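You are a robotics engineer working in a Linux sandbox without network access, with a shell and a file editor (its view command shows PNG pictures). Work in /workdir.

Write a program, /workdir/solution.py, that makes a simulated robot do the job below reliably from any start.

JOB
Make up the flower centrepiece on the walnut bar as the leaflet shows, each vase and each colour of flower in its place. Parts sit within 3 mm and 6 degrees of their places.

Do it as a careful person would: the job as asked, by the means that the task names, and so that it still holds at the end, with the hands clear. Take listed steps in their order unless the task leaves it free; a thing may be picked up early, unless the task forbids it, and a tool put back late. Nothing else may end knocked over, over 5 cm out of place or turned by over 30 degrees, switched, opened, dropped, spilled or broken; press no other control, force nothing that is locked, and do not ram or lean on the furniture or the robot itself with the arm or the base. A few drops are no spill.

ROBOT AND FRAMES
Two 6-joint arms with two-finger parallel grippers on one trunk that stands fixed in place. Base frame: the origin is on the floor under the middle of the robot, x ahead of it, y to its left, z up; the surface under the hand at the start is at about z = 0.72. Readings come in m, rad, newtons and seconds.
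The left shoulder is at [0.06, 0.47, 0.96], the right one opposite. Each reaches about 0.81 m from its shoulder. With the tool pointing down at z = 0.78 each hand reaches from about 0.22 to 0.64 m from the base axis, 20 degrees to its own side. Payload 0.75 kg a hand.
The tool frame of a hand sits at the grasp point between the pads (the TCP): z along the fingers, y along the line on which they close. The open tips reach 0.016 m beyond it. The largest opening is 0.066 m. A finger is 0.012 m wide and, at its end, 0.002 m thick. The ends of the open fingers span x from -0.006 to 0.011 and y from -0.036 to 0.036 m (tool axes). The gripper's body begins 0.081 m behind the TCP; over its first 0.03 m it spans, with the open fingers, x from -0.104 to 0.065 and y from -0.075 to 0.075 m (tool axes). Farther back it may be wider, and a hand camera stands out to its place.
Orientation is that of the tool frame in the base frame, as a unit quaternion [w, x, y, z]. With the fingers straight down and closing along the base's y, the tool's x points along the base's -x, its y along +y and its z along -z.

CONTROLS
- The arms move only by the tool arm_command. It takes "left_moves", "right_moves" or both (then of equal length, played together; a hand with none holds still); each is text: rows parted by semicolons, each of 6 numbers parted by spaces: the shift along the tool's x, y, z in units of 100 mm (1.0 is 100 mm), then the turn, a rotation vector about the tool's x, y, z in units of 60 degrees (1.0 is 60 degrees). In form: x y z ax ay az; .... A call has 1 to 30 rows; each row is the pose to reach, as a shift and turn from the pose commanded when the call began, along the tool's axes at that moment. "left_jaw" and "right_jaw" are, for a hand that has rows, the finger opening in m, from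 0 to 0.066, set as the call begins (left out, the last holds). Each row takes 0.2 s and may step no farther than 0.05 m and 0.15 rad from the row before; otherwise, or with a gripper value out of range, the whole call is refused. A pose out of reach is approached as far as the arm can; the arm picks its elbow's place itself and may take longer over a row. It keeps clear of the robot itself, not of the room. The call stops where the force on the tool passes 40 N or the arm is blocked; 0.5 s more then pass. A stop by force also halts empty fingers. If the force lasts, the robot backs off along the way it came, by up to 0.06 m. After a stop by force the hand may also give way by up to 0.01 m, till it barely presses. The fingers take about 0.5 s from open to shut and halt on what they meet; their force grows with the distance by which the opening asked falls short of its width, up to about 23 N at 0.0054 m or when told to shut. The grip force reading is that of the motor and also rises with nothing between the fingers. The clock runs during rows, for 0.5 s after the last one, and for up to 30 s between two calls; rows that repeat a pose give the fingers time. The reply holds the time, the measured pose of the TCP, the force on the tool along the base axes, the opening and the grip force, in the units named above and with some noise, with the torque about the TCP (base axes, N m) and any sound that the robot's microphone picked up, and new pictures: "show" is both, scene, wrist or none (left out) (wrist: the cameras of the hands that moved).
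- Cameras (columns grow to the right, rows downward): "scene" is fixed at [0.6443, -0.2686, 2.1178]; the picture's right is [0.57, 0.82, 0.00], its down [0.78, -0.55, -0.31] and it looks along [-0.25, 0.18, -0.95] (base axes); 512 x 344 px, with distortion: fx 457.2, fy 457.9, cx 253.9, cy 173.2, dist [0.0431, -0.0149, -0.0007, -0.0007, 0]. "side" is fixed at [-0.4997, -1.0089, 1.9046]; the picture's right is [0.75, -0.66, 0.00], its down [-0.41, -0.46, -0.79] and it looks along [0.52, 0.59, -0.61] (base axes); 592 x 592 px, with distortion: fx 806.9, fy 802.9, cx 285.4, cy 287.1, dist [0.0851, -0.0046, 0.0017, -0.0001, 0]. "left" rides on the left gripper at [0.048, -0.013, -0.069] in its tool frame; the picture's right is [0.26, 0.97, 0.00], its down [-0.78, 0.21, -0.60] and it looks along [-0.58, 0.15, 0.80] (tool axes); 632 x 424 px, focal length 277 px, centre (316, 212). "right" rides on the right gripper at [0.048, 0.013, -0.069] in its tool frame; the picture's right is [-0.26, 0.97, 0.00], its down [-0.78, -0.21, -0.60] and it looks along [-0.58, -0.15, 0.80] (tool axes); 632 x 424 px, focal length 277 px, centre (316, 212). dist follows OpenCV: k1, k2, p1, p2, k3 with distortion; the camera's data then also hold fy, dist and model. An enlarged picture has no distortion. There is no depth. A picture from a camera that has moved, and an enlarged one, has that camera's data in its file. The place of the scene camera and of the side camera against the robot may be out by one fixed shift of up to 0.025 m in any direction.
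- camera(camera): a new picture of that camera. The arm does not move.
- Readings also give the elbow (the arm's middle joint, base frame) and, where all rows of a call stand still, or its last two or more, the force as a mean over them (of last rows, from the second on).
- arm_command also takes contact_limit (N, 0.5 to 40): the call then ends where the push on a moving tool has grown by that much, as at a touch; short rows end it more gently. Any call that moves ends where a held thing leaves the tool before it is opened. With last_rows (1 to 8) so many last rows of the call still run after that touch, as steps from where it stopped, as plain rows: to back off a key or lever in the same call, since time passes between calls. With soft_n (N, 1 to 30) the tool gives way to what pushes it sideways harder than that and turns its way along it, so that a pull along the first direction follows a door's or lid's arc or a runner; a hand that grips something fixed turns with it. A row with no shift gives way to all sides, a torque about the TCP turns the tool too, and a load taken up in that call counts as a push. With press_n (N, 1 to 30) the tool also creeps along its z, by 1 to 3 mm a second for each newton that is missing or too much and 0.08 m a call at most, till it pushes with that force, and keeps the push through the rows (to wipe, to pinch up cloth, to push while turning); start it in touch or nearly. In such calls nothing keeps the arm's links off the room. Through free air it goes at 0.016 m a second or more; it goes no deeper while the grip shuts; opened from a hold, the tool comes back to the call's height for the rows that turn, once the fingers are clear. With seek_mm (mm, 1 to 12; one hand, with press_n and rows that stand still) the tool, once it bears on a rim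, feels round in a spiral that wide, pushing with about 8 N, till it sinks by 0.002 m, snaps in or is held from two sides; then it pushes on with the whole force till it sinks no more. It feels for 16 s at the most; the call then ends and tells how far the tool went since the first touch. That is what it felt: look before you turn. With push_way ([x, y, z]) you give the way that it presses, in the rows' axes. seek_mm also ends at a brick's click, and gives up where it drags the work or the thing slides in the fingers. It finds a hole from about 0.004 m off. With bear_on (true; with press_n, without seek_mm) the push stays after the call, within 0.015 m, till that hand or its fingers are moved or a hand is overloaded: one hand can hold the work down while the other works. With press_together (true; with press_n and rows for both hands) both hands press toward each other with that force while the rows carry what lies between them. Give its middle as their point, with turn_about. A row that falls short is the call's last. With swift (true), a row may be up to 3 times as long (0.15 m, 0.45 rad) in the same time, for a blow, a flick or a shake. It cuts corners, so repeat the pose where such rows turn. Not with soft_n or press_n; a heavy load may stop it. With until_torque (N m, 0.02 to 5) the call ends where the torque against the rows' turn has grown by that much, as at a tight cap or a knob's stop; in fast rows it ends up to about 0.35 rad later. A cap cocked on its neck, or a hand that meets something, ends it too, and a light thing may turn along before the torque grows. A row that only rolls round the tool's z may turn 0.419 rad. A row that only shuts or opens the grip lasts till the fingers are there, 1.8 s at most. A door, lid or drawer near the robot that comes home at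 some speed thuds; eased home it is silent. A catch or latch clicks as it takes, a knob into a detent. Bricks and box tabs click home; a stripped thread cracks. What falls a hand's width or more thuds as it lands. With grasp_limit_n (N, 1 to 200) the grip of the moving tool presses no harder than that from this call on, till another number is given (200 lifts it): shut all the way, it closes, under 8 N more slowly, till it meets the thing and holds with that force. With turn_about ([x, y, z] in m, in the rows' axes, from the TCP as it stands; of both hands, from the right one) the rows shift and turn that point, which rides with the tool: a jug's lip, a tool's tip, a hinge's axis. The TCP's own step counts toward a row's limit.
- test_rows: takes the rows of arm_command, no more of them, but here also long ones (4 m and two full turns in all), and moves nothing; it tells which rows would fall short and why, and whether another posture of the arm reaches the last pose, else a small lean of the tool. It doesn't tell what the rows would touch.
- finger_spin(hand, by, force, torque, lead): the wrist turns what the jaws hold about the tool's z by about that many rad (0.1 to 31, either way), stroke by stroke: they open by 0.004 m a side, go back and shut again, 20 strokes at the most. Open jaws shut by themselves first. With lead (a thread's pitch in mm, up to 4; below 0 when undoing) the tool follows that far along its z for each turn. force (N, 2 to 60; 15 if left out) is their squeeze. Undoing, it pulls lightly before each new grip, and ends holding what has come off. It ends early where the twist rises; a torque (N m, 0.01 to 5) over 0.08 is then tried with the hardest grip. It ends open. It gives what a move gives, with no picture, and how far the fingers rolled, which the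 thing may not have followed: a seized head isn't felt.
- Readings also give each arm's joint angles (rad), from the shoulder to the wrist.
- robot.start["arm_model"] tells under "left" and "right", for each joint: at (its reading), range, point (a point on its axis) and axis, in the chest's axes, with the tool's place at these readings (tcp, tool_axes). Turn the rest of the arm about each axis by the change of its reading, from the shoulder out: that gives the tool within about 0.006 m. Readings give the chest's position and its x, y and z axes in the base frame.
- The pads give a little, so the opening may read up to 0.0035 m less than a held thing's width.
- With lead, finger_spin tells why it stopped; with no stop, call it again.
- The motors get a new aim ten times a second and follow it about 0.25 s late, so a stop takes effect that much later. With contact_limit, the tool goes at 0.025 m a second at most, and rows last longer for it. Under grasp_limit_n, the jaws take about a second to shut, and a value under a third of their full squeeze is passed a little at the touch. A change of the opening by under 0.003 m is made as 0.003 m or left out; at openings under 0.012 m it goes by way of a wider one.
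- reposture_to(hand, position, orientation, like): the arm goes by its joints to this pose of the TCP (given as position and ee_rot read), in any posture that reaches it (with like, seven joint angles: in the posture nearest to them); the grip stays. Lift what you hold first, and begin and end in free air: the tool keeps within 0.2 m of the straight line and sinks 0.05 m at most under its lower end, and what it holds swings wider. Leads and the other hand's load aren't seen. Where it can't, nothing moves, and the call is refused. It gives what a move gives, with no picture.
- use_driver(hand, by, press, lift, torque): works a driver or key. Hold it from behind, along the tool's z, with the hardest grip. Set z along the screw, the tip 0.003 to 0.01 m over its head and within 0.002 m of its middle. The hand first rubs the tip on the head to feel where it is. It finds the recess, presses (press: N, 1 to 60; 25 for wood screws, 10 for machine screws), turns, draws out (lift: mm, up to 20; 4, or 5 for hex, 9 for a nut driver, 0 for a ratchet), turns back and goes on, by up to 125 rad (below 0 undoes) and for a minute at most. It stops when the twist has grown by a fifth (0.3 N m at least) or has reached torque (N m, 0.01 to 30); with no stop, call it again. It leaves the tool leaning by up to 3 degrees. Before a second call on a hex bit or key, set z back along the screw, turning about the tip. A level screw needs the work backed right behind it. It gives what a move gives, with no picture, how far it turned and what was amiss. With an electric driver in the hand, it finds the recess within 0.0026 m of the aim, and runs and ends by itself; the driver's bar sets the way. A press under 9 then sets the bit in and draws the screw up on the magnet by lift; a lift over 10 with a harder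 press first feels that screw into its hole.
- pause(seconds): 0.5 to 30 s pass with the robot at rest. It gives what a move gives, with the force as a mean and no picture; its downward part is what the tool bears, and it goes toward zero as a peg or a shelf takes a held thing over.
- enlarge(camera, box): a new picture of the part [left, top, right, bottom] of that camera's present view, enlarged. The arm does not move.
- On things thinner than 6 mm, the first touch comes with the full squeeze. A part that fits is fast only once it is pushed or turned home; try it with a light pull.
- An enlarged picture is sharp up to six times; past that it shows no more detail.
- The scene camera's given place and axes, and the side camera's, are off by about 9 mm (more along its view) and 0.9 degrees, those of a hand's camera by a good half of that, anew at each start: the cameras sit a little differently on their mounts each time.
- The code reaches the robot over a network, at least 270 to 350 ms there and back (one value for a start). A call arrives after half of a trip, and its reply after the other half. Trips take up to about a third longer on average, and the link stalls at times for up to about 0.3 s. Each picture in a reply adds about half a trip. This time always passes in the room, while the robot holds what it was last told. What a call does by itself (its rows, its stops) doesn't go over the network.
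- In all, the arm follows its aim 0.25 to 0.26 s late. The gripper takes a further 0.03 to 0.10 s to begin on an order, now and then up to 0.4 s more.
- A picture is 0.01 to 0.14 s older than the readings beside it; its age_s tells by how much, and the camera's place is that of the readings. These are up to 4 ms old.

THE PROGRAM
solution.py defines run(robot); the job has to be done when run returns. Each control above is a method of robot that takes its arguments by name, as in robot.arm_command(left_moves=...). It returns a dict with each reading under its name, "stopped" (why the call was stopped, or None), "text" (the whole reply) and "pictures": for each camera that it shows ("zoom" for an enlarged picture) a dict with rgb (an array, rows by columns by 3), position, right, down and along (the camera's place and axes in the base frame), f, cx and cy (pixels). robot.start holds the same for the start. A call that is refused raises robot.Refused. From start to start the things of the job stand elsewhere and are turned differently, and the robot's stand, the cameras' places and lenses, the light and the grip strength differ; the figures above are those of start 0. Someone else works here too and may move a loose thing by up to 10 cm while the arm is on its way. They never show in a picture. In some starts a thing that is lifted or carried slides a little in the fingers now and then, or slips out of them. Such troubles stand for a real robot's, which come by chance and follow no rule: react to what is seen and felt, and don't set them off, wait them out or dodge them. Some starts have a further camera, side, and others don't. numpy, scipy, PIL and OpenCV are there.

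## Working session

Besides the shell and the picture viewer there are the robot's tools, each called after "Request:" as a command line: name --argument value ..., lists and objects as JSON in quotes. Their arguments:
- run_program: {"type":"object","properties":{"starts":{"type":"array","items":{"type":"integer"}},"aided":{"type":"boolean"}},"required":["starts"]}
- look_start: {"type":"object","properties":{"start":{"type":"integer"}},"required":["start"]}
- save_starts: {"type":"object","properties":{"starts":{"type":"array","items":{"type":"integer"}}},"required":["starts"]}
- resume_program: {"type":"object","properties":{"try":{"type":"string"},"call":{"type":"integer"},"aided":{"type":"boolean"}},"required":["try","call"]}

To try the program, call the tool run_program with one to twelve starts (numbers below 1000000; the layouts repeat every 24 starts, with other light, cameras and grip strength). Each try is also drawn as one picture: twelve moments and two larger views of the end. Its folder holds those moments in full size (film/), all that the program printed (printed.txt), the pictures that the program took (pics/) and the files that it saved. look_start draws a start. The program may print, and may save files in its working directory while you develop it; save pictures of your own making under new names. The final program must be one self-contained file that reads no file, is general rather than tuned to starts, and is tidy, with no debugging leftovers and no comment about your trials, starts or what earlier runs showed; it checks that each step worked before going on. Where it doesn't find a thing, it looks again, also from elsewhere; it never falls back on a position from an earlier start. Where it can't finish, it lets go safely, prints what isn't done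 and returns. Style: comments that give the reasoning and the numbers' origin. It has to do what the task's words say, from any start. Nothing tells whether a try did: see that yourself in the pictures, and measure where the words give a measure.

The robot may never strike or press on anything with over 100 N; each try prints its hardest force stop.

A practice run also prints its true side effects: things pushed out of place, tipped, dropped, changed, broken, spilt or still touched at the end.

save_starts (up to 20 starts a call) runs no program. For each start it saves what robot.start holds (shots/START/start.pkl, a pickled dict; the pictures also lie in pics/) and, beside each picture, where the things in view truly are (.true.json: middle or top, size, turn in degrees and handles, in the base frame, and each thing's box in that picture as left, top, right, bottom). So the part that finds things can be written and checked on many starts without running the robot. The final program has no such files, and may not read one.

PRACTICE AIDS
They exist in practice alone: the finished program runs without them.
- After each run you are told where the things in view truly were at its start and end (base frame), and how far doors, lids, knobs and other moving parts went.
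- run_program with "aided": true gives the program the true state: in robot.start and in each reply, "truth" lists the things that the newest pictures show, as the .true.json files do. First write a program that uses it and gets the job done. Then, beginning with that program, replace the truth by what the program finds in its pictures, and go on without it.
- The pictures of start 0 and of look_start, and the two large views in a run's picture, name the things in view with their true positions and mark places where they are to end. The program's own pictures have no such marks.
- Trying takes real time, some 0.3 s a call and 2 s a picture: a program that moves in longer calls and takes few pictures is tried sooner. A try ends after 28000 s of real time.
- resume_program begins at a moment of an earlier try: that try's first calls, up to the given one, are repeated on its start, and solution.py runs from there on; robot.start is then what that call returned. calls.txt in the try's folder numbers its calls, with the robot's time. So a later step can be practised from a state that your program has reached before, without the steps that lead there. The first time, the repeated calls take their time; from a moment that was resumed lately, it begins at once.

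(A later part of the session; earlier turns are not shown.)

Request:
run_program --starts '[24,26,27,28,29,30,31,32,34,35,36,37]' --aided true

```text
start 24: the program ran to its end; ended at 4052 s after 2028 calls; force stops 0; side effects: none; picture: runs/025_start24/film.png
truly, at the start (base frame, m): walnut bar middle [0.481, -0.035, 0.735], turned -81.0 degrees; short bud vase middle [0.491, 0.335, 0.757], turned -72.0 degrees; chrysanthemum middle [0.382, -0.33, 0.795], turned -117.0 degrees; tall bud vase middle [0.538, 0.391, 0.772], turned -85.0 degrees; chrysanthemum middle [0.407, -0.408, 0.795], turned -117.0 degrees; short bud vase middle [0.333, 0.355, 0.757], turned -91.0 degrees; chrysanthemum middle [0.331, -0.305, 0.795], turned -117.0 degrees; tall bud vase middle [0.388, 0.294, 0.772], turned -97.0 degrees; chrysanthemum middle [0.305, -0.356, 0.795], turned -117.0 degrees; short bud vase middle [0.434, 0.26, 0.757], turned -94.0 degrees; chrysanthemum middle [0.458, -0.434, 0.795], turned -117.0 degrees; tall bud vase middle [0.568, 0.239, 0.772], turned -112.0 degrees; chrysanthemum middle [0.484, -0.382, 0.795], turned -117.0 degrees; short bud vase middle [0.502, 0.242, 0.757], turned -63.0 degrees; chrysanthemum middle [0.356, -0.382, 0.795], turned -117.0 degrees; candle cup middle [0.28, 0.053, 0.737], turned -61.0 degrees
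truly, at the end (base frame, m): walnut bar middle [0.481, -0.035, 0.735], turned -81.0 degrees; short bud vase middle [0.484, 0.124, 0.769], turned -110.0 degrees; chrysanthemum middle [0.529, -0.189, 0.811], turned -21.0 degrees; tall bud vase middle [0.525, -0.134, 0.784], turned -146.0 degrees; chrysanthemum middle [0.498, 0.07, 0.841], turned -12.0 degrees; short bud vase middle [0.5, 0.021, 0.769], turned -176.0 degrees; chrysanthemum middle [0.511, -0.084, 0.811], turned -44.0 degrees; tall bud vase middle [0.508, -0.031, 0.784], turned -33.0 degrees; chrysanthemum middle [0.53, -0.132, 0.841], turned -95.0 degrees; short bud vase middle [0.533, -0.185, 0.769], turned -139.0 degrees; chrysanthemum middle [0.495, 0.02, 0.811], turned 179.0 degrees; tall bud vase middle [0.493, 0.072, 0.784], turned -173.0 degrees; chrysanthemum middle [0.514, -0.031, 0.841], turned 63.0 degrees; short bud vase middle [0.517, -0.083, 0.769], turned -162.0 degrees; chrysanthemum middle [0.307, 0.125, 0.732], turned 3.0 degrees; candle cup middle [0.456, -0.039, 0.749], turned -152.0 degrees
Given up: the left arm stopped: stopped in row 19 (left hand): the held thing left the tool; the commanded pose is now the measured one
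left 2

start 26: the program ran to its end; ended at 1962 s after 828 calls; force stops 0; side effects: none; picture: runs/025_start26/film.png
truly, at the start (base frame, m): walnut bar middle [0.47, -0.028, 0.735], turned -104.0 degrees; short bud vase middle [0.439, 0.357, 0.757], turned -109.0 degrees; chrysanthemum middle [0.44, -0.341, 0.795], turned -106.0 degrees; tall bud vase middle [0.513, 0.37, 0.772], turned -66.0 degrees; chrysanthemum middle [0.479, -0.412, 0.795], turned -106.0 degrees; short bud vase middle [0.247, 0.331, 0.757], turned -79.0 degrees; chrysanthemum middle [0.385, -0.326, 0.795], turned -106.0 degrees; tall bud vase middle [0.371, 0.284, 0.772], turned -115.0 degrees; chrysanthemum middle [0.369, -0.381, 0.795], turned -106.0 degrees; short bud vase middle [0.382, 0.218, 0.757], turned -65.0 degrees; chrysanthemum middle [0.534, -0.428, 0.795], turned -106.0 degrees; tall bud vase middle [0.507, 0.235, 0.772], turned -60.0 degrees; chrysanthemum middle [0.549, -0.372, 0.795], turned -106.0 degrees; short bud vase middle [0.448, 0.204, 0.757], turned -105.0 degrees; chrysanthemum middle [0.424, -0.397, 0.795], turned -106.0 degrees; candle cup middle [0.322, 0.054, 0.737], turned -76.0 degrees
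truly, at the end (base frame, m): walnut bar middle [0.471, -0.028, 0.735], turned -105.0 degrees; short bud vase middle [0.484, -0.085, 0.769], turned -95.0 degrees; chrysanthemum middle [0.44, -0.341, 0.795], turned -106.0 degrees; tall bud vase middle [0.471, -0.136, 0.784], turned -178.0 degrees; chrysanthemum middle [0.479, -0.412, 0.795], turned -106.0 degrees; short bud vase middle [0.458, -0.186, 0.769], turned -161.0 degrees; chrysanthemum middle [0.385, -0.326, 0.795], turned -106.0 degrees; tall bud vase middle [0.497, -0.035, 0.784], turned -52.0 degrees; chrysanthemum middle [0.369, -0.381, 0.795], turned -106.0 degrees; short bud vase middle [0.511, 0.016, 0.769], turned -134.0 degrees; chrysanthemum middle [0.534, -0.428, 0.795], turned -106.0 degrees; tall bud vase middle [0.523, 0.066, 0.784], turned -101.0 degrees; chrysanthemum middle [0.549, -0.372, 0.795], turned -106.0 degrees; short bud vase middle [0.536, 0.117, 0.769], turned -74.0 degrees; chrysanthemum middle [0.424, -0.397, 0.795], turned -106.0 degrees; candle cup middle [0.446, -0.022, 0.749], turned -153.0 degrees
Given up: the tealight is not where it was
left 8

start 27: the program ran to its end; ended at 3678 s after 1655 calls; force stops 0; side effects: none; picture: runs/025_start27/film.png
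truly, at the start (base frame, m): walnut bar middle [0.492, -0.057, 0.735], turned -87.0 degrees; short bud vase middle [0.498, 0.377, 0.757], turned -110.0 degrees; chrysanthemum middle [0.384, -0.323, 0.795], turned -91.0 degrees; tall bud vase middle [0.616, 0.325, 0.772], turned -107.0 degrees; chrysanthemum middle [0.44, -0.382, 0.795], turned -91.0 degrees; short bud vase middle [0.417, 0.343, 0.757], turned -100.0 degrees; chrysanthemum middle [0.327, -0.323, 0.795], turned -91.0 degrees; tall bud vase middle [0.467, 0.263, 0.772], turned -74.0 degrees; chrysanthemum middle [0.326, -0.381, 0.795], turned -91.0 degrees; short bud vase middle [0.547, 0.313, 0.757], turned -89.0 degrees; chrysanthemum middle [0.497, -0.383, 0.795], turned -91.0 degrees; tall bud vase middle [0.525, 0.219, 0.772], turned -83.0 degrees; chrysanthemum middle [0.498, -0.325, 0.795], turned -91.0 degrees; short bud vase middle [0.398, 0.236, 0.757], turned -83.0 degrees; chrysanthemum middle [0.383, -0.381, 0.795], turned -91.0 degrees; candle cup middle [0.383, 0.07, 0.737], turned -83.0 degrees
truly, at the end (base frame, m): walnut bar middle [0.493, -0.057, 0.735], turned -87.0 degrees; short bud vase middle [0.527, -0.212, 0.769], turned 1.0 degrees; chrysanthemum middle [0.523, -0.212, 0.811], turned 17.0 degrees; tall bud vase middle [0.52, -0.056, 0.784], turned -90.0 degrees; chrysanthemum middle [0.529, -0.157, 0.841], turned -48.0 degrees; short bud vase middle [0.513, 0.101, 0.769], turned 155.0 degrees; chrysanthemum middle [0.518, -0.109, 0.811], turned -11.0 degrees; tall bud vase middle [0.515, 0.049, 0.784], turned -134.0 degrees; chrysanthemum middle [0.52, 0.05, 0.841], turned -109.0 degrees; short bud vase middle [0.522, -0.108, 0.769], turned 28.0 degrees; chrysanthemum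 middle [0.513, -0.006, 0.811], turned -178.0 degrees; tall bud vase middle [0.525, -0.16, 0.784], turned 176.0 degrees; chrysanthemum middle [0.525, -0.055, 0.841], turned 22.0 degrees; short bud vase middle [0.518, -0.004, 0.769], turned -23.0 degrees; chrysanthemum middle [0.509, 0.098, 0.811], turned -112.0 degrees; candle cup middle [0.472, -0.162, 0.749], turned -132.0 degrees
left 0

start 28: the program ran to its end; ended at 839 s after 424 calls; force stops 0; side effects: none; picture: runs/025_start28/film.png
truly, at the start (base frame, m): walnut bar middle [0.511, -0.028, 0.735], turned -85.0 degrees; short bud vase middle [0.459, 0.296, 0.757], turned -69.0 degrees; chrysanthemum middle [0.408, -0.334, 0.795], turned -116.0 degrees; tall bud vase middle [0.562, 0.338, 0.772], turned -80.0 degrees; chrysanthemum middle [0.435, -0.411, 0.795], turned -116.0 degrees; short bud vase middle [0.305, 0.362, 0.757], turned -57.0 degrees; chrysanthemum middle [0.357, -0.309, 0.795], turned -116.0 degrees; tall bud vase middle [0.562, 0.231, 0.772], turned -109.0 degrees; chrysanthemum middle [0.332, -0.361, 0.795], turned -116.0 degrees; short bud vase middle [0.511, 0.325, 0.757], turned -108.0 degrees; chrysanthemum middle [0.486, -0.435, 0.795], turned -116.0 degrees; tall bud vase middle [0.399, 0.235, 0.772], turned -76.0 degrees; chrysanthemum middle [0.511, -0.383, 0.795], turned -116.0 degrees; short bud vase middle [0.507, 0.205, 0.757], turned -74.0 degrees; chrysanthemum middle [0.383, -0.386, 0.795], turned -116.0 degrees; candle cup middle [0.297, 0.036, 0.737], turned -111.0 degrees
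truly, at the end (base frame, m): walnut bar middle [0.511, -0.028, 0.735], turned -85.0 degrees; short bud vase middle [0.459, 0.296, 0.757], turned -69.0 degrees; chrysanthemum middle [0.408, -0.334, 0.795], turned -116.0 degrees; tall bud vase middle [0.539, -0.026, 0.784], turned -133.0 degrees; chrysanthemum middle [0.435, -0.411, 0.795], turned -116.0 degrees; short bud vase middle [0.534, 0.026, 0.769], turned 70.0 degrees; chrysanthemum middle [0.357, -0.309, 0.795], turned -116.0 degrees; tall bud vase middle [0.548, -0.13, 0.784], turned 96.0 degrees; chrysanthemum middle [0.332, -0.361, 0.795], turned -116.0 degrees; short bud vase middle [0.524, 0.129, 0.769], turned -111.0 degrees; chrysanthemum middle [0.486, -0.435, 0.795], turned -116.0 degrees; tall bud vase middle [0.529, 0.078, 0.784], turned -117.0 degrees; chrysanthemum middle [0.511, -0.383, 0.795], turned -116.0 degrees; short bud vase middle [0.434, 0.219, 0.733], turned 135.0 degrees; chrysanthemum middle [0.383, -0.386, 0.795], turned -116.0 degrees; candle cup middle [0.297, 0.036, 0.737], turned -111.0 degrees
Given up: no short is to be seen
left 15

start 29: the program ran to its end; ended at 2381 s after 1122 calls; force stops 0; side effects: none; picture: runs/025_start29/film.png
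truly, at the start (base frame, m): walnut bar middle [0.469, -0.026, 0.735], turned -103.0 degrees; short bud vase middle [0.469, 0.321, 0.757], turned -84.0 degrees; chrysanthemum middle [0.38, -0.306, 0.795], turned -91.0 degrees; tall bud vase middle [0.519, 0.387, 0.772], turned -104.0 degrees; chrysanthemum middle [0.436, -0.365, 0.795], turned -91.0 degrees; short bud vase middle [0.326, 0.376, 0.757], turned -119.0 degrees; chrysanthemum middle [0.323, -0.304, 0.795], turned -91.0 degrees; tall bud vase middle [0.405, 0.281, 0.772], turned -82.0 degrees; chrysanthemum middle [0.322, -0.362, 0.795], turned -91.0 degrees; short bud vase middle [0.578, 0.3, 0.757], turned -115.0 degrees; chrysanthemum middle [0.493, -0.366, 0.795], turned -91.0 degrees; tall bud vase middle [0.573, 0.244, 0.772], turned -94.0 degrees; chrysanthemum middle [0.494, -0.308, 0.795], turned -91.0 degrees; short bud vase middle [0.525, 0.205, 0.757], turned -50.0 degrees; chrysanthemum middle [0.379, -0.364, 0.795], turned -91.0 degrees; candle cup middle [0.322, 0.029, 0.737], turned -66.0 degrees
truly, at the end (base frame, m): walnut bar middle [0.469, -0.026, 0.735], turned -103.0 degrees; short bud vase middle [0.508, 0.019, 0.769], turned -155.0 degrees; chrysanthemum middle [0.38, -0.306, 0.795], turned -91.0 degrees; tall bud vase middle [0.52, 0.07, 0.784], turned -168.0 degrees; chrysanthemum middle [0.524, 0.071, 0.841], turned -58.0 degrees; short bud vase middle [0.531, 0.12, 0.769], turned -110.0 degrees; chrysanthemum middle [0.323, -0.305, 0.795], turned -91.0 degrees; tall bud vase middle [0.495, -0.033, 0.784], turned -13.0 degrees; chrysanthemum middle [0.552, -0.302, 0.732], turned -134.0 degrees; short bud vase middle [0.461, -0.185, 0.769], turned 64.0 degrees; chrysanthemum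 middle [0.493, -0.366, 0.795], turned -91.0 degrees; tall bud vase middle [0.472, -0.134, 0.784], turned 155.0 degrees; chrysanthemum middle [0.5, -0.032, 0.841], turned -14.0 degrees; short bud vase middle [0.483, -0.083, 0.769], turned 101.0 degrees; chrysanthemum middle [0.379, -0.364, 0.795], turned -91.0 degrees; candle cup middle [0.42, -0.121, 0.749], turned -111.0 degrees
Given up: no flower is to be seen
left 5

start 30: the program ran to its end; ended at 1994 s after 848 calls; force stops 0; side effects: none; picture: runs/025_start30/film.png
truly, at the start (base frame, m): walnut bar middle [0.475, -0.014, 0.735], turned -83.0 degrees; short bud vase middle [0.487, 0.355, 0.757], turned -90.0 degrees; chrysanthemum middle [0.383, -0.305, 0.795], turned -97.0 degrees; tall bud vase middle [0.575, 0.344, 0.772], turned -64.0 degrees; chrysanthemum middle [0.432, -0.369, 0.795], turned -97.0 degrees; short bud vase middle [0.4, 0.356, 0.757], turned -60.0 degrees; chrysanthemum middle [0.326, -0.298, 0.795], turned -97.0 degrees; tall bud vase middle [0.401, 0.264, 0.772], turned -108.0 degrees; chrysanthemum middle [0.319, -0.355, 0.795], turned -97.0 degrees; short bud vase middle [0.512, 0.305, 0.757], turned -65.0 degrees; chrysanthemum middle [0.489, -0.376, 0.795], turned -97.0 degrees; tall bud vase middle [0.51, 0.22, 0.772], turned -58.0 degrees; chrysanthemum middle [0.496, -0.319, 0.795], turned -97.0 degrees; short bud vase middle [0.453, 0.246, 0.757], turned -73.0 degrees; chrysanthemum middle [0.376, -0.362, 0.795], turned -97.0 degrees; candle cup middle [0.298, 0.054, 0.737], turned -104.0 degrees
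truly, at the end (base frame, m): walnut bar middle [0.475, -0.014, 0.735], turned -83.0 degrees; short bud vase middle [0.497, 0.041, 0.769], turned 1.0 degrees; chrysanthemum middle [0.383, -0.305, 0.795], turned -97.0 degrees; tall bud vase middle [0.515, -0.114, 0.784], turned 151.0 degrees; chrysanthemum middle [0.432, -0.369, 0.795], turned -97.0 degrees; short bud vase middle [0.521, -0.166, 0.769], turned 74.0 degrees; chrysanthemum middle [0.326, -0.298, 0.795], turned -97.0 degrees; tall bud vase middle [0.49, 0.093, 0.784], turned -91.0 degrees; chrysanthemum middle [0.319, -0.355, 0.795], turned -97.0 degrees; short bud vase middle [0.485, 0.145, 0.769], turned -91.0 degrees; chrysanthemum middle [0.489, -0.376, 0.795], turned -97.0 degrees; tall bud vase middle [0.502, -0.01, 0.784], turned -131.0 degrees; chrysanthemum middle [0.496, -0.319, 0.795], turned -97.0 degrees; short bud vase middle [0.508, -0.063, 0.769], turned 17.0 degrees; chrysanthemum middle [0.376, -0.362, 0.795], turned -97.0 degrees; candle cup middle [0.461, -0.115, 0.759], turned -161.0 degrees
Given up: the tealight is not where it was
left 8

start 31: the program ran to its end; ended at 3496 s after 1693 calls; force stops 0; side effects: none; picture: runs/025_start31/film.png
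truly, at the start (base frame, m): walnut bar middle [0.585, -0.029, 0.735], turned -101.0 degrees; short bud vase middle [0.668, 0.313, 0.757], turned -114.0 degrees; chrysanthemum middle [0.507, -0.327, 0.795], turned -119.0 degrees; tall bud vase middle [0.747, 0.308, 0.772], turned -116.0 degrees; chrysanthemum middle [0.529, -0.405, 0.795], turned -119.0 degrees; short bud vase middle [0.553, 0.38, 0.757], turned -107.0 degrees; chrysanthemum middle [0.457, -0.299, 0.795], turned -119.0 degrees; tall bud vase middle [0.53, 0.272, 0.772], turned -88.0 degrees; chrysanthemum middle [0.429, -0.35, 0.795], turned -119.0 degrees; short bud vase middle [0.634, 0.244, 0.757], turned -94.0 degrees; chrysanthemum middle [0.579, -0.432, 0.795], turned -119.0 degrees; tall bud vase middle [0.632, 0.197, 0.772], turned -113.0 degrees; chrysanthemum middle [0.607, -0.381, 0.795], turned -119.0 degrees; short bud vase middle [0.5, 0.205, 0.757], turned -84.0 degrees; chrysanthemum middle [0.479, -0.378, 0.795], turned -119.0 degrees; candle cup middle [0.426, 0.015, 0.737], turned -84.0 degrees
truly, at the end (base frame, m): walnut bar middle [0.586, -0.029, 0.735], turned -101.0 degrees; short bud vase middle [0.584, -0.188, 0.769], turned -161.0 degrees; chrysanthemum middle [0.581, -0.192, 0.811], turned -60.0 degrees; tall bud vase middle [0.593, -0.137, 0.784], turned 154.0 degrees; chrysanthemum middle [0.638, 0.067, 0.841], turned -16.0 degrees; short bud vase middle [0.623, 0.017, 0.769], turned -165.0 degrees; chrysanthemum middle [0.619, 0.019, 0.811], turned 121.0 degrees; tall bud vase middle [0.633, 0.068, 0.784], turned -85.0 degrees; chrysanthemum middle [0.598, -0.139, 0.841], turned -110.0 degrees; short bud vase middle [0.603, -0.085, 0.769], turned 108.0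 degrees; chrysanthemum middle [0.599, -0.083, 0.811], turned -66.0 degrees; tall bud vase middle [0.613, -0.034, 0.784], turned -170.0 degrees; chrysanthemum middle [0.618, -0.034, 0.841], turned -6.0 degrees; short bud vase middle [0.643, 0.12, 0.769], turned -45.0 degrees; chrysanthemum middle [0.638, 0.12, 0.811], turned -55.0 degrees; candle cup middle [0.542, -0.125, 0.749], turned -129.0 degrees
left 0

start 32: the program ran to its end; ended at 4225 s after 2137 calls; force stops 0; side effects: none; picture: runs/025_start32/film.png
truly, at the start (base frame, m): walnut bar middle [0.488, -0.03, 0.735], turned -102.0 degrees; short bud vase middle [0.463, 0.37, 0.757], turned -74.0 degrees; chrysanthemum middle [0.43, -0.302, 0.795], turned -86.0 degrees; tall bud vase middle [0.584, 0.334, 0.772], turned -65.0 degrees; chrysanthemum middle [0.491, -0.356, 0.795], turned -86.0 degrees; short bud vase middle [0.447, 0.309, 0.757], turned -80.0 degrees; chrysanthemum middle [0.373, -0.305, 0.795], turned -86.0 degrees; tall bud vase middle [0.379, 0.208, 0.772], turned -127.0 degrees; chrysanthemum middle [0.377, -0.363, 0.795], turned -86.0 degrees; short bud vase middle [0.45, 0.262, 0.757], turned -112.0 degrees; chrysanthemum middle [0.548, -0.353, 0.795], turned -86.0 degrees; tall bud vase middle [0.548, 0.205, 0.772], turned -97.0 degrees; chrysanthemum middle [0.544, -0.295, 0.795], turned -86.0 degrees; short bud vase middle [0.462, 0.203, 0.757], turned -103.0 degrees; chrysanthemum middle [0.434, -0.36, 0.795], turned -86.0 degrees; candle cup middle [0.301, 0.007, 0.737], turned -119.0 degrees
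truly, at the end (base frame, m): walnut bar middle [0.489, -0.03, 0.735], turned -102.0 degrees; short bud vase middle [0.482, -0.188, 0.769], turned 30.0 degrees; chrysanthemum middle [0.477, -0.187, 0.811], turned -47.0 degrees; tall bud vase middle [0.515, -0.036, 0.784], turned -23.0 degrees; chrysanthemum middle [0.542, 0.063, 0.841], turned -21.0 degrees; short bud vase middle [0.504, -0.086, 0.769], turned -156.0 degrees; chrysanthemum middle [0.5, -0.085, 0.811], turned -35.0 degrees; tall bud vase middle [0.538, 0.066, 0.784], turned -177.0 degrees; chrysanthemum middle [0.498, -0.137, 0.841], turned -99.0 degrees; short bud vase middle [0.527, 0.015, 0.769], turned 168.0 degrees; chrysanthemum middle [0.522, 0.016, 0.811], turned -26.0 degrees; tall bud vase middle [0.494, -0.137, 0.784], turned 80.0 degrees; chrysanthemum middle [0.52, -0.038, 0.841], turned 16.0 degrees; short bud vase middle [0.549, 0.118, 0.769], turned 143.0 degrees; chrysanthemum middle [0.545, 0.12, 0.811], turned -88.0 degrees; candle cup middle [0.486, 0.077, 0.749], turned -46.0 degrees
left 1

start 34: the program ran to its end; ended at 1707 s after 767 calls; force stops 0; side effects: none; picture: runs/025_start34/film.png
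truly, at the start (base frame, m): walnut bar middle [0.474, -0.015, 0.735], turned -100.0 degrees; short bud vase middle [0.467, 0.325, 0.757], turned -89.0 degrees; chrysanthemum middle [0.449, -0.331, 0.795], turned -98.0 degrees; tall bud vase middle [0.593, 0.363, 0.772], turned -84.0 degrees; chrysanthemum middle [0.497, -0.397, 0.795], turned -98.0 degrees; short bud vase middle [0.512, 0.232, 0.757], turned -73.0 degrees; chrysanthemum middle [0.392, -0.324, 0.795], turned -98.0 degrees; tall bud vase middle [0.382, 0.282, 0.772], turned -106.0 degrees; chrysanthemum middle [0.384, -0.381, 0.795], turned -98.0 degrees; short bud vase middle [0.551, 0.317, 0.757], turned -117.0 degrees; chrysanthemum middle [0.554, -0.405, 0.795], turned -98.0 degrees; tall bud vase middle [0.438, 0.263, 0.772], turned -110.0 degrees; chrysanthemum middle [0.562, -0.347, 0.795], turned -98.0 degrees; short bud vase middle [0.411, 0.209, 0.757], turned -89.0 degrees; chrysanthemum middle [0.441, -0.389, 0.795], turned -98.0 degrees; candle cup middle [0.272, -0.006, 0.737], turned -69.0 degrees
truly, at the end (base frame, m): walnut bar middle [0.474, -0.015, 0.735], turned -100.0 degrees; short bud vase middle [0.528, 0.134, 0.769], turned 166.0 degrees; chrysanthemum middle [0.449, -0.331, 0.795], turned -98.0 degrees; tall bud vase middle [0.483, -0.122, 0.784], turned 147.0 degrees; chrysanthemum middle [0.497, -0.397, 0.795], turned -98.0 degrees; short bud vase middle [0.475, -0.174, 0.769], turned -64.0 degrees; chrysanthemum middle [0.392, -0.324, 0.795], turned -98.0 degrees; tall bud vase middle [0.501, -0.019, 0.784], turned -168.0 degrees; chrysanthemum middle [0.384, -0.381, 0.795], turned -98.0 degrees; short bud vase middle [0.492, -0.071, 0.769], turned -69.0 degrees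; chrysanthemum middle [0.554, -0.405, 0.795], turned -98.0 degrees; tall bud vase middle [0.519, 0.083, 0.784], turned -15.0 degrees; chrysanthemum middle [0.562, -0.347, 0.795], turned -98.0 degrees; short bud vase middle [0.51, 0.031, 0.769], turned 0.0 degrees; chrysanthemum middle [0.441, -0.389, 0.795], turned -98.0 degrees; candle cup middle [0.467, 0.093, 0.749], turned 26.0 degrees
Given up: the tealight is not where it was
left 9

start 35: the program ran to its end; ended at 3208 s after 1506 calls; force stops 0; side effects: centre light2 is still touched; picture: runs/025_start35/film.png
truly, at the start (base frame, m): walnut bar middle [0.481, -0.033, 0.735], turned -100.0 degrees; short bud vase middle [0.532, 0.351, 0.757], turned -103.0 degrees; chrysanthemum middle [0.368, -0.295, 0.795], turned -96.0 degrees; tall bud vase middle [0.607, 0.341, 0.772], turned -115.0 degrees; chrysanthemum middle [0.419, -0.358, 0.795], turned -96.0 degrees; short bud vase middle [0.399, 0.383, 0.757], turned -76.0 degrees; chrysanthemum middle [0.312, -0.289, 0.795], turned -96.0 degrees; tall bud vase middle [0.38, 0.252, 0.772], turned -58.0 degrees; chrysanthemum middle [0.306, -0.347, 0.795], turned -96.0 degrees; short bud vase middle [0.511, 0.302, 0.757], turned -56.0 degrees; chrysanthemum middle [0.476, -0.364, 0.795], turned -96.0 degrees; tall bud vase middle [0.497, 0.225, 0.772], turned -54.0 degrees; chrysanthemum middle [0.482, -0.306, 0.795], turned -96.0 degrees; short bud vase middle [0.56, 0.244, 0.757], turned -120.0 degrees; chrysanthemum middle [0.363, -0.353, 0.795], turned -96.0 degrees; candle cup middle [0.299, 0.031, 0.737], turned -114.0 degrees
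truly, at the end (base frame, m): walnut bar middle [0.48, -0.032, 0.735], turned -101.0 degrees; short bud vase middle [0.497, -0.089, 0.769], turned 145.0 degrees; chrysanthemum middle [0.368, -0.295, 0.795], turned -96.0 degrees; tall bud vase middle [0.487, -0.139, 0.784], turned 180.0 degrees; chrysanthemum middle [0.419, -0.358, 0.795], turned -96.0 degrees; short bud vase middle [0.477, -0.191, 0.769], turned -168.0 degrees; chrysanthemum middle [0.312, -0.289, 0.795], turned -96.0 degrees; tall bud vase middle [0.527, 0.065, 0.784], turned -19.0 degrees; chrysanthemum middle [0.306, -0.347, 0.795], turned -96.0 degrees; short bud vase middle [0.517, 0.015, 0.769], turned 26.0 degrees; chrysanthemum middle [0.476, -0.364, 0.795], turned -96.0 degrees; tall bud vase middle [0.507, -0.036, 0.784], turned -110.0 degrees; chrysanthemum middle [0.482, -0.306, 0.795], turned -96.0 degrees; short bud vase middle [0.537, 0.117, 0.769], turned 154.0 degrees; chrysanthemum middle [0.363, -0.353, 0.795], turned -96.0 degrees; candle cup middle [0.475, 0.075, 0.749], turned -49.0 degrees
Given up: the tealight would not go in
left 8

start 36: the program ran to its end; ended at 2345 s after 1104 calls; force stops 0; side effects: none; picture: runs/025_start36/film.png
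truly, at the start (base frame, m): walnut bar middle [0.502, -0.041, 0.735], turned -98.0 degrees; short bud vase middle [0.448, 0.365, 0.757], turned -94.0 degrees; chrysanthemum middle [0.32, -0.316, 0.795], turned -82.0 degrees; tall bud vase middle [0.402, 0.277, 0.772], turned -72.0 degrees; chrysanthemum middle [0.385, -0.366, 0.795], turned -82.0 degrees; short bud vase middle [0.336, 0.366, 0.757], turned -90.0 degrees; chrysanthemum middle [0.264, -0.324, 0.795], turned -82.0 degrees; tall bud vase middle [0.459, 0.267, 0.772], turned -73.0 degrees; chrysanthemum middle [0.272, -0.382, 0.795], turned -82.0 degrees; short bud vase middle [0.57, 0.239, 0.757], turned -108.0 degrees; chrysanthemum middle [0.441, -0.357, 0.795], turned -82.0 degrees; tall bud vase middle [0.513, 0.221, 0.772], turned -85.0 degrees; chrysanthemum middle [0.433, -0.3, 0.795], turned -82.0 degrees; short bud vase middle [0.414, 0.204, 0.757], turned -109.0 degrees; chrysanthemum middle [0.328, -0.374, 0.795], turned -82.0 degrees; candle cup middle [0.285, 0.032, 0.737], turned -119.0 degrees
truly, at the end (base frame, m): walnut bar middle [0.503, -0.041, 0.735], turned -98.0 degrees; short bud vase middle [0.551, 0.11, 0.769], turned 146.0 degrees; chrysanthemum middle [0.32, -0.317, 0.795], turned -82.0 degrees; tall bud vase middle [0.544, 0.058, 0.784], turned -120.0 degrees; chrysanthemum middle [0.385, -0.366, 0.795], turned -82.0 degrees; short bud vase middle [0.523, -0.096, 0.769], turned -58.0 degrees; chrysanthemum middle [0.263, -0.325, 0.795], turned -82.0 degrees; tall bud vase middle [0.53, -0.044, 0.784], turned 14.0 degrees; chrysanthemum middle [0.272, -0.382, 0.795], turned -82.0 degrees; short bud vase middle [0.509, -0.2, 0.769], turned 84.0 degrees; chrysanthemum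 middle [0.441, -0.358, 0.795], turned -82.0 degrees; tall bud vase middle [0.516, -0.149, 0.784], turned 165.0 degrees; chrysanthemum middle [0.534, -0.047, 0.841], turned 24.0 degrees; short bud vase middle [0.537, 0.006, 0.769], turned -16.0 degrees; chrysanthemum middle [0.328, -0.374, 0.795], turned -82.0 degrees; candle cup middle [0.462, -0.14, 0.749], turned 146.0 degrees
Given up: the bar is not to be seen
left 6

start 37: the program ran to its end; ended at 1746 s after 759 calls; force stops 0; side effects: centre light2 is still touched; picture: runs/025_start37/film.png
truly, at the start (base frame, m): walnut bar middle [0.48, -0.052, 0.735], turned -101.0 degrees; short bud vase middle [0.499, 0.363, 0.757], turned -68.0 degrees; chrysanthemum middle [0.366, -0.32, 0.795], turned -87.0 degrees; tall bud vase middle [0.379, 0.276, 0.772], turned -129.0 degrees; chrysanthemum middle [0.426, -0.374, 0.795], turned -87.0 degrees; short bud vase middle [0.326, 0.37, 0.757], turned -117.0 degrees; chrysanthemum middle [0.309, -0.323, 0.795], turned -87.0 degrees; tall bud vase middle [0.381, 0.223, 0.772], turned -128.0 degrees; chrysanthemum middle [0.312, -0.381, 0.795], turned -87.0 degrees; short bud vase middle [0.435, 0.324, 0.757], turned -106.0 degrees; chrysanthemum middle [0.483, -0.371, 0.795], turned -87.0 degrees; tall bud vase middle [0.539, 0.235, 0.772], turned -119.0 degrees; chrysanthemum middle [0.479, -0.313, 0.795], turned -87.0 degrees; short bud vase middle [0.435, 0.218, 0.757], turned -70.0 degrees; chrysanthemum middle [0.369, -0.377, 0.795], turned -87.0 degrees; candle cup middle [0.309, 0.035, 0.737], turned -88.0 degrees
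truly, at the end (base frame, m): walnut bar middle [0.48, -0.052, 0.735], turned -101.0 degrees; short bud vase middle [0.537, 0.096, 0.769], turned -59.0 degrees; chrysanthemum middle [0.366, -0.32, 0.795], turned -87.0 degrees; tall bud vase middle [0.527, 0.045, 0.784], turned -94.0 degrees; chrysanthemum middle [0.426, -0.374, 0.795], turned -87.0 degrees; short bud vase middle [0.517, -0.006, 0.769], turned -7.0 degrees; chrysanthemum middle [0.309, -0.323, 0.795], turned -87.0 degrees; tall bud vase middle [0.507, -0.057, 0.784], turned 150.0 degrees; chrysanthemum middle [0.312, -0.381, 0.795], turned -87.0 degrees; short bud vase middle [0.497, -0.109, 0.769], turned 42.0 degrees; chrysanthemum middle [0.483, -0.371, 0.795], turned -87.0 degrees; tall bud vase middle [0.487, -0.16, 0.784], turned -24.0 degrees; chrysanthemum middle [0.479, -0.313, 0.795], turned -87.0 degrees; short bud vase middle [0.478, -0.21, 0.769], turned 70.0 degrees; chrysanthemum middle [0.369, -0.377, 0.795], turned -87.0 degrees; candle cup middle [0.436, -0.149, 0.749], turned -104.0 degrees
Given up: the bar is not where it was
left 10
```

```bash
cd /workdir; python3 ex/sum.py 025
```

```text
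start24 ta1 R@119 ta3 > ta5 sh0 R@297 sh2 (-2.1 0.6 -0.2 -0.1 -0.7 0.8@320) > R@373 sh4 (1.6 0.3 -0.6 0.3 0.2 0.8@393) > sh6 {the cup is not where it was@471} cu7 cu8 cu9 te7 te8 > te9 fl3 1.5d (0.3 2.8 0.1 0.7 1.3 0.9@790) {the flower does not sit right@790} fl3 8.0d (4 -4.3 1.2 0.2 8 0.8@843) {the flower does not sit right@843} fl3 3.5d H fl1 3.8d fl5 2.7d H fl0 4.0d fl6 3.9d fl2 4.0d fl4 5.2d {the flower does not sit right@1270} fl4 8.5d (0.8 0.6 1.6 -6.5 -5.5 0.8@1314) {the flower does not sit right@1314} fl4 3.8d <inspect@1386> (-3 -2 0.2 0.2 2.1 0.8@1398) 6.9d (-5.3 1.3 -0.2 6.4 -2.5 0.9@1398) 5.3d 4.6d 3.4d (0.8 -2.4 1.5 0.2 0.1 0.7@1414) 4.0d 6.7d (6.9 6.1 -0.5 -6.6 -1.3 0.8@1418) (0.3 -2.5 0.4 -0.7 1.2 0.9@1422) 5.5d (0 -2.1 0.8 1.2 5.4 0.8@1422) R@1462 sh0 R@1514 R@1520 fl5 4.1d {the flower is not where it was@1575} {the flower is not where it was@1586} {the flower is not where it was@1597} fl0 8.0d (-3.1 -2 0.4 7.5 2.9 0.8@1735) {the flower does not sit right@1735} fl0 8.1d (-3.5 -4.4 2.6 7.9 1.6 0.7@1875) {the flower does not sit right@1875} fl0 1.6d (1.3 -2.4 0.1 0.8 -1.4 0.9@1922) {the flower does not sit right@1922} R@1948 R@1954 fl0 2.7d (4.8 -10 0.5 -2.4 1.2 0.8@1981) {the flower does not sit right@1981} R@2006 {the stem missed the vase@2024} {the left arm stopped: stopped in row 19 (left hand): the held @2025} <lost flower [0.253 0.482 0.96 ] 0.0000@2025> 
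   TRUTH 16 ch1:6/8 ch2:6/8 ch3:5/6 ch4:6/8 ch5:5/8 ch6:6/9 ch7:146/81 | 4051s sim, 3456 real
start26 ta1 R@132 ta3 > ta5 sh0 sh2 R@341 > R@379 sh4 > sh6 cu7 cu8 cu9 R@621 te7 R@668 te8 > te9 (-1.1 0.3 6.4 -1.5 -10.3 0.5@767) (-0.7 0.5 5.8 11.1 -6.1 0.2@775) {the bar is not where it was@783} {the tealight is not where it was@790} {the tealight is not where it was@796} {the tealight is not where it was@802} {the tealight is not where it was@808} {the tealight is not where it was@814} {the tealight is not where it was@820} {the tealight is not where it was@826} 
   TRUTH 16 ch6:156/3 ch6:158/3 ch6:207/3 ch6:214/3 ch6:214/3 ch6:227/3 ch6:254/3 | 1961s sim, 1631 real
start27 ta1 ta3 > ta5 sh0 R@255 > sh2 > R@388 > R@427 sh4 > sh6 cu7 cu8 cu9 te7 te8 > te9 fl3 1.8d (0.1 2.5 0 -0.3 1.8 0.9@863) fl1 2.9d fl5 8.6d (4.6 -0.2 -0 -8.4 2 0.9@948) {the flower does not sit right@948} fl5 2.5d H fl0 3.1d fl6 9.9d (2.3 8.9 0.3 2.5 -9.6 0.8@1100) {the flower does not sit right@1100} R@1124 fl6 7.2d (-2.9 -0.3 -0.1 7.2 -0.2 0.9@1145) {the flower does not sit right@1145} fl6 3.1d fl2 4.1d fl4 3.5d <inspect@1274> 8.2d (4 9.1 1.3 -1.7 -8 0.9@1286) (-0.8 -1.9 -0 0.3 1 0.8@1290) 2.5d 4.3d 1.6d (-0.3 2.6 0.1 -0.1 1.6 0.9@1298) 3.8d 2.4d (1.5 2.3 0 -1.2 2.1 0.9@1306) (0.2 -2.2 0.6 -0.2 0.7 0.9@1310) 3.0d fl5 3.9d fl0 2.9d (0 -2.1 -0.1 -2.4 -1.7 0.9@1428) <inspect@1428> 6.6d (1.2 4.8 0.4 -3.2 -5.8 0.9@1438) 2.6d 4.4d 1.7d (-0.4 2.5 0 -0.1 1.7 0.9@1450) 3.8d 3.9d (0.8 -2.1 0.6 -0.2 1 0.9@1462) 2.7d fl0 3.4d <inspect@1518> 8.0d (3.1 9.4 0.6 -0.2 -8 0.9@1528) 2.7d 4.4d 1.6d (-0.4 2.6 0.1 -0 1.6 0.9@1540) 3.9d 3.8d (0.9 -1.8 0.4 -0.2 0.9 0.9@1552) 2.7d fl0 2.1d (2.4 -1.1 0.1 0.2 -2.1 0.9@1606) <inspect@1606> 1.2d (2.4 -0.7 0 1.2 0.2 0.9@1616) 2.6d 4.4d 1.6d (-0.4 2.7 -0 -0.1 1.6 0.9@1628) 4.0d 3.6d (0.4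 -1.6 0.1 -0.3 0.9 0.9@1640) 2.8d 
   TRUTH 16 ch0:4/2 ch1:5/3 ch2:6/5 ch3:4/2 ch4:6/4 ch5:4/4 ch6:6/3 | 3678s sim, 2853 real
start28 ta1 R@139 ta3x2@177 > ta5 sh0 sh2 {no short is to be seen@359} {no short is to be seen@367} {no short is to be seen@375} {no short is to be seen@383} {no short is to be seen@391} {no short is to be seen@399} {no short is to be seen@407} {no short is to be seen@415} {no short is to be seen@423} 
   TRUTH 16 ca7:183/0 ch6:206/3 ch6:210/3 ch6:258/3 ch6:263/3 ch6:266/3 ch9:222/3 ch9:279/3 sh0:128/91 sh0:179/0 | 773s sim, 842 real
start29 ta1 R@138 ta3 > ta5 sh0 R@280 sh2 R@326 > sh4 > sh6 {the cup is not where it was@457} R@478 cu7 cu8 cu9 te7 te8 > te9 fl3 7.7d (3 -2.7 0 -3.5 6.9 0.9@841) {the flower does not sit right@841} fl3 2.7d H fl1 4.3d fl5 8.5d (-3.6 -1.1 0.2 7.6 3.8 0.9@1004) {the flower does not sit right@1004} R@1027 fl5 8.3d (-1.5 5.2 1.9 -6 -5.7 0.5@1049) 10.0d (0 6.9 1.7 6.5 -7.6 0.4@1057) 8.7d (-6.6 4.8 1.6 8.6 1 0.4@1065) <gone flower 5@1065> {the flower does not sit right@1065} {no flower is to be seen@1076} {no flower is to be seen@1085} {no flower is to be seen@1094} {no flower is to be seen@1103} {no flower is to be seen@1112} {no flower is to be seen@1121} 
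   TRUTH 16 ch1:5/4 ch3:4/3 ch6:146/4 ch6:149/81 ch6:183/4 ch6:184/4 ch6:198/4 | 2339s sim, 2076 real
start30 ta1 ta3 > ta5 sh0 R@252 sh2 {the left arm stopped: stopped in row 5 (left hand): the held t@289} <lost short [0.459 0.249 0.8  ] 0.0000@289> > R@340 R@370 sh4 > sh6 cu7 cu8 cu9 te7 te8 > te9x2@780 (-0.1 0.3 7.6 7.1 -1.8 0.4@785) (-0.1 1.6 3.5 0.7 -7.5 0.3@793) {the bar is not where it was@801} {the tealight is not where it was@808} {the tealight is not where it was@814} {the tealight is not where it was@820} {the tealight is not where it was@826} {the tealight is not where it was@832} {the tealight is not where it was@840} {the tealight is not where it was@846} 
   TRUTH 16 ca9:5/34 ch6:156/3 ch6:197/3 ch6:213/3 ch6:223/3 ch6:245/3 ch9:224/3 ch9:275/3 | 1993s sim, 1654 real
start31 ta1 ta3x2@162 > ta5 R@275 sh0 sh2 > R@414 sh4 > sh6 cu7 cu8 cu9 te7 {the tealight would not go in@738} R@753 te8 > te9 fl3 2.6d H fl1 3.7d fl5 2.5d H fl0 4.1d fl6 8.3d (-7 -3.1 -1.2 7.6 -3.4 0.9@1101) {the flower does not sit right@1101} fl6 7.5d (-4.2 -0.1 -0.1 6.8 -3.2 0.9@1142) {the flower does not sit right@1142} fl6 2.9d H R@1231 fl2 2.7d (0.4 -2.1 0.5 -0.6 -2.6 0.9@1257) fl4 4.0d <inspect@1297> 4.1d 4.3d (1.5 3.6 -0.9 0.8 4.2 0.9@1313) 2.6d 2.6d 4.0d 2.7d 3.0d (-0.4 0.6 1.1 0.8 0.8 0.5@1337) (-2.4 -0.9 2.2 -0.6 0.1 0.9@1341) {the cup would not go in@1428} R@1459 cu8 R@1511 fl1 5.0d {the flower does not sit right@1538} {no room for the fingers at the flower@1550} {the stem missed the vase@1587} R@1604 fl1 3.8d <inspect@1643> 4.5d 3.7d 2.8d 2.8d 4.7d 4.0d 3.3d (-0.2 0 1.7 -1.1 -1.4 0.8@1682) 
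   TRUTH 16 ch0:5/5 ch1:5/4 ch2:5/3 ch3:5/3 ch4:5/5 ch5:5/3 ch6:5/3 | 3495s sim, 2771 real
start32 ta1 ta3 > ta5 sh0 sh2 sh4 > sh6 cu7 cu8 cu9 te7 te8 > te9 fl3 8.5d (4.5 -1.5 0.1 -7.1 4.7 0.9@781) {the flower does not sit right@781} fl3 3.1d H fl1 4.2d fl5 6.9d (-2.5 -2.8 -0.1 1.2 6.8 1@952) {the flower does not sit right@952} fl5 8.8d (3.9 -2.8 0.2 -5.7 6.7 0.9@1062) {the flower does not sit right@1062} fl5 3.1d H fl0 2.3d (-0.1 -2.5 0.3 1.7 -1.5 0.8@1206) fl6 4.9d {the flower does not sit right@1256} R@1277 fl6 5.1d (0.9 3.5 0.5 0.2 -5.1 0.9@1301) {the flower does not sit right@1301} fl6 3.9d H fl2 4.0d fl4 2.3d <inspect@1450> (0.8 -1.8 0.6 -0.5 0.5 0.8@1461) 8.3d (-1.9 -3.6 2.2 5.3 6.4 0.9@1461) 6.4d (3 -0.4 0.5 -4 5 0.8@1465) 4.0d 3.5d 2.4d 3.2d 3.9d (-1.6 0.4 -0.5 0.9 0.1 0.9@1493) fl1 3.4d fl0 3.7d <inspect@1586> 3.6d 1.9d (2.8 6.9 -1.5 0.3 -1.9 0.7@1601) 4.0d 3.5d 2.6d 3.5d 4.0d (1.8 0.1 5.6 -9.3 -2.9 0.5@1629) fl1 3.8d <inspect@1692> 3.6d 1.7d (3.5 4.3 -0 -1.6 0.7 0.9@1707) 4.0d 3.6d 2.8d 3.7d 3.9d fl1 2.6d <inspect@1789> 3.6d 1.3d (3.3 5 0 -1.3 -0.2 0.9@1803) 4.1d 3.7d 2.7d 11.5d (4 16.8 2.2 -4.4 -10.6 0.7@1819) 4.0d (-1.1 -0.9 0.3 2.6 0.6 0.5@1831) (-1.6 0.5 -0.6 -0.4 -0.2 0.8@1831) fl1 4.0d R@1929 R@1935 R@1941 R@1947 R@1953 fl5 8.3d (-3.2 -2.2 -0.1 7.2 4.1 0.9@1985) {the flower does not sit right@1985} R@2015 fl5 8.2d (-3.8 1.4 0 8.2 -0.8 0.9@2036) {the flower does not sit right@2036} fl5 2.5d <inspect@2088> 4.0d 1.9d (0.9 2.9 0.1 1.1 1.6 0.8@2102) 4.4d 3.8d 2.8d 2.3d (-0.2 2.2 0.1 -0.3 2.3 0.9@2118) 4.3d (-2.3 -1.3 1.9 -0.8 0.1 0.8@2130) (-1.8 0 -0.2 0.8 -0.2 0.8@2130) 
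   TRUTH 16 ch0:5/4 ch1:5/4 ch2:5/5 ch3:4/4 ch4:6/3 ch5:3/3 ch6:7/5 | 4225s sim, 3348 real
start34 ta1 ta3x2@134 {the left arm stopped: stopped in row 5 (left hand): the held t@157} <lost tall [0.588 0.365 0.819] 0.0000@157> > ta5 sh0 R@311 sh2 R@357 sh4 > sh6 cu7 cu8 {the fingers did not close on the cup@565} cu9 te7 te8 (-1.2 0.2 8.5 9.6 -4.4 0.4@699) (0.6 0 5 6.8 -5.6 0.3@707) {the bar is not where it was@715} {the tealight is not where it was@723} {the tealight is not where it was@730} {the tealight is not where it was@737} {the tealight is not where it was@744} {the tealight is not where it was@751} {the tealight is not where it was@758} {the tealight is not where it was@765} 
   TRUTH 16 ch6:160/3 ch6:172/3 ch6:194/3 ch6:218/3 ch6:225/3 ch6:226/3 ch6:245/3 | 1706s sim, 1432 real
start35 ta1 ta3x2@161 > ta5 sh0 R@307 {the bar is not where it was@317} {the bar is not where it was@333} > R@378 sh2 (-0.3 1.2 0.6 0.5 -3 0.7@400) {the short would not go in@482} sh4 > sh6 cu7 (0.1 1.9 2.9 -0.5 0.5 0.7@630) {the cup does not sit right@630} cu7 cu8 {the fingers did not close on the cup@722} cu9 te7 te8x2@840 {the tealight would not go in@921} {the tealight would not go in@1003} {the tealight would not go in@1064} {the tealight would not go in@1124} {the tealight would not go in@1191} R@1204 {the tealight would not go in@1257} > {the tealight would not go in@1363} {the tealight would not go in@1433} {the tealight would not go in@1502} 
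   TRUTH 16 ch6:116/3 ch6:152/3 ch6:174/3 ch6:178/3 ch6:193/3 ch6:199/3 ch6:232/3 | 3207s sim, 3017 real
start36 ta1 ta3 > ta5 sh0 R@314 R@334 sh2x2@364 > R@436 > R@481 sh4 > sh6 R@612 cu7 cu8 cu9 te7 te8 > {the bar is not where it was@880} {the bar is not where it was@898} {the bar is not where it was@916} te9 {the bar is not where it was@977} R@995 {the bar is not where it was@1001} {the bar is not where it was@1018} {the bar is not where it was@1035} fl3 1.9d (0.7 2.3 0.2 0.8 1.7 1@1074) <bar moved 69 136 [-0.4 -0.5  4.6]@1079> {the bar is not to be seen@1079} <bar moved 69 136 [-0.4 -0.5  7.6]@1082> {the bar is not to be seen@1082} <bar moved 78 136 [ 0.  -0.6  2.3]@1085> {the bar is not to be seen@1085} <bar moved 74 136 [-0.3 -0.6  5.1]@1088> {the bar is not to be seen@1088} <bar moved 72 136 [-0.1 -0.6  4.1]@1091> {the bar is not to be seen@1091} <bar moved 70 136 [-0.4 -0.5  3.8]@1094> {the bar is not to be seen@1094} <bar moved 71 136 [-0.4 -0.5  5.5]@1097> {the bar is not to be seen@1097} <bar moved 66 136 [-0.4 -0.6  6.1]@1100> {the bar is not to be seen@1100} <bar moved 67 136 [-0.5 -0.5  6.7]@1103> {the bar is not to be seen@1103} 
   TRUTH 16 ch3:4/2 ch6:173/4 ch6:208/4 ch6:223/4 ch6:252/4 ch6:299/4 ch9:272/4 | 2324s sim, 2100 real
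start37 ta1 ta3 > ta5 sh0 R@319 sh2 > R@404 sh4 > sh6 cu7 cu8 cu9 {the bar is not where it was@650} {the bar is not where it was@662} {the bar is not where it was@674} {the bar is not where it was@686} {the bar is not where it was@698} {the bar is not where it was@717} {the bar is not where it was@729} {the bar is not where it was@743} {the bar is not where it was@756} 
   TRUTH 16 ch6:103/3 ch6:156/3 ch6:161/3 ch6:172/3 ch6:199/3 ch6:203/3 ch6:238/3 | 1745s sim, 1532 real
```

```bash
cd /workdir && cat ex/ms2.py ex/ms.py ex/txt.py; sed -n '/^\[7[3-8][0-9] /p' runs/025_start26/notes.txt | cut -c1-220
```

```text
"""ms2.py run:call .. : crops of the LAST measure() at these calls, redone"""
import sys; sys.path.insert(0,'/workdir')
import dev,numpy as np,os
S=dev.code(); ims=[]; labels=[]
for a in sys.argv[1:]:
    r,n=a.split(':'); L=dev.log(r)
    b=[b for k,tag,b in dev.snaps(r) if tag=='measure' and k==int(n)][int(os.environ.get('I',-1))]
    job,part,views,*rest=dev.restore(S,L,b)
    try: part=job.measure(part,views,*rest)[0]
    except S.Setback as e: print(e)
    c=dev.crops(S,part,views,float(os.environ.get('Z',.12)),raw=bool(os.environ.get('RAW'))); ims+=c; labels+=[n]*len(c)
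dev.save(ims,int(os.environ.get('C',4)),int(os.environ.get('W',400)),labels=labels)
"""ms.py run call.. : overlays of measure() at these calls, redone with the present code (RAW=1: no overlay)"""
import sys; sys.path.insert(0,'/workdir')
import dev,numpy as np,os,cv2
r=sys.argv[1]; C=list(map(int,sys.argv[2:])); S=dev.code(); L=dev.log(r); ims=[]; labels=[]
for n,tag,b in dev.snaps(r):
    if tag=='measure' and n in C:
        job,part,views,*a=dev.restore(S,L,b)
        try: job.measure(part,views,*a)
        except S.Setback as e: print(e)
        sights,x=S._S['last']; Z=float(os.environ.get('Z',0))
        for i,v in enumerate(views):
            k=4 if Z else 2; im=cv2.resize(v.rgb,None,fx=k,fy=k,interpolation=cv2.INTER_CUBIC)
            if not os.environ.get('RAW'):
                for sg in sights[i::len(views)]: im=dev.draw(sg,x,im,k)
            if Z:
                c=v.project(part.foot+part.axis*part.height/2)*k; h=Z*v.scale(part.foot)*k/2
                im=cv2.warpAffine(im,np.array([[1,0,1.3*h-c[0]],[0,1,h-c[1]]])*300/h,(780,600),flags=cv2.INTER_AREA)
            ims.append(im[::-1,::-1] if v.axes[2,1]>0 else im); labels.append(n)
dev.save(ims,int(os.environ.get('C',2)),int(os.environ.get('W',780)),labels=labels)
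import sys; sys.path.insert(0,'/workdir')
import dev,glob,re
for d in sorted(glob.glob('/workdir/runs/%s*'%sys.argv[1])):
    L=dev.log(d.split('/')[-1]); o=[]
    for i,(n,k,r) in enumerate(L):
        if n in('arm_command','reposture_to','pause') and 'text' in r:
            x=[l for l in r['text'].splitlines() if not re.match(r'(time|left joints|right joints|left_|right_|chest|It is|picture|Pict)',l) and l.strip()]
            if x: o.append((i,' '.join(x)[:int(sys.argv[2]) if len(sys.argv)>2 else 200]))
    print(d.split('_')[-1],len(o)); [print('  ',*a) for a in o[:8]]
[737 1740s] shut [-0.2  0.1 -0. ] 0.0364
[738 1741s] === plan tealight None 9 held 0.7861 direct 0.7384 relay 0
[738 1741s] way right 0.8400 0.0064
[740 1753s] way left 0.7800 0.0356
[740 1753s] watch left 0.2013 0.2600 [-179.1855   20.    ]
[746 1766s] measure tealight [[58, 61], [36, 44], [19, 19], [27, 31], [56, 63], [92, 110]] [ -0.7   0.    1.1 -10.8  -6.8   0.6   1.3   0.9]
[746 1766s] insert tealight 9 right 0.0700 [ 0.92  0.56  1.73 -0.64  0.7   1.37]
[750 1772s] measure tealight [[59, 61], [35, 43], [21, 21], [30, 32], [52, 60], [68, 74]] [ 0.4  0.1 -0.1 -2.6 -2.7 -0.1  0.3  1.4]
[758 1782s] home [-3.4  0.9  5.5] [ 3.9 -0.6]
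[759 1786s] slid [ 0.5 -0.7 -4.8] [ 4.5 -0.7]
[762 1788s] measure tealight [[39, 40], [15, 17], [46, 49], [27, 31], [28, 57], [47, 67]] [-1.5  0.1  0.2  4.   1.7 -0.2  0.5 -0.1]
[762 1788s] seen [-0.6 -0.2 -4.7] [ 4.8 -0.8]
[762 1788s] inserted tealight 9 0
[767 1796s] measure tealight [[14, 51], [9, 51], [59, 59], [30, 36], [14, 62], [9, 68]] [  1.7  -0.1  -0.2 -24.1   3.9  -0.1  -0.9  -1.3]
[767 1796s] measure tealight [[27, 51], [25, 51], [60, 60], [30, 36], [16, 62], [10, 68]] [  0.1  -0.3  -0.6 -44.4 -31.    0.2  -0.2  -0.2]
[767 1796s] END tealight 9 [-1.1  0.3  6.4] [ -1.5 -10.3] 0.5098
[767 1796s] way left 0.7800 0.0177
[767 1796s] watch left 0.4364 0.2600 [-23.3993  28.    ]
[769 1802s] way right 0.7800 0.0216
[769 1802s] watch right 0.7300 0.1700 [-1.1508 36.    ]
[775 1810s] measure tealight [[7, 51], [9, 51], [38, 39], [31, 32], [11, 68], [17, 65]] [ -0.1   0.7   0.4  -2.8 -19.2   0.1  -0.    1. ]
[775 1810s] measure tealight [[8, 51], [14, 51], [39, 40], [31, 32], [11, 68], [15, 65]] [  0.6  -0.   -0.3 -31.9 -36.9  -0.1  -0.2   0.3]
[775 1810s] END tealight 9 [-0.7  0.5  5.8] [11.1 -6.1] 0.2157
[775 1810s] way left 0.7800 0.0121
[775 1810s] watch left 0.5617 0.2600 [-3.4773 46.    ]
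[777 1819s] way right 0.7800 0.0119
[777 1819s] watch right 0.7225 0.1700 [-1.2552 36.    ]
[783 1828s] measure tealight [[11, 51], [14, 51], [22, 37], [25, 26], [10, 68], [14, 65]] [  0.4   0.1   0.8 -44.5  -2.2  -0.   -0.3  -1.1]
[783 1828s] SETBACK the bar is not where it was
[783 1828s] way left 0.7800 0.0137
[784 1835s] way right 0.7800 0.0286
[786 1841s] find_bar 165 167 [-0.3  0.7 -0.4]
[788 1841s] survey False 20 {'white': 2, 'red': 3, 'yellow': 2}
[788 1841s] === plan tealight None 9 free 0.7861 direct 0.7675 relay 0
[788 1841s] way right 0.7800 0.0544
[788 1841s] watch right 1.1683 0.2100 [-0.631 56.   ]
```

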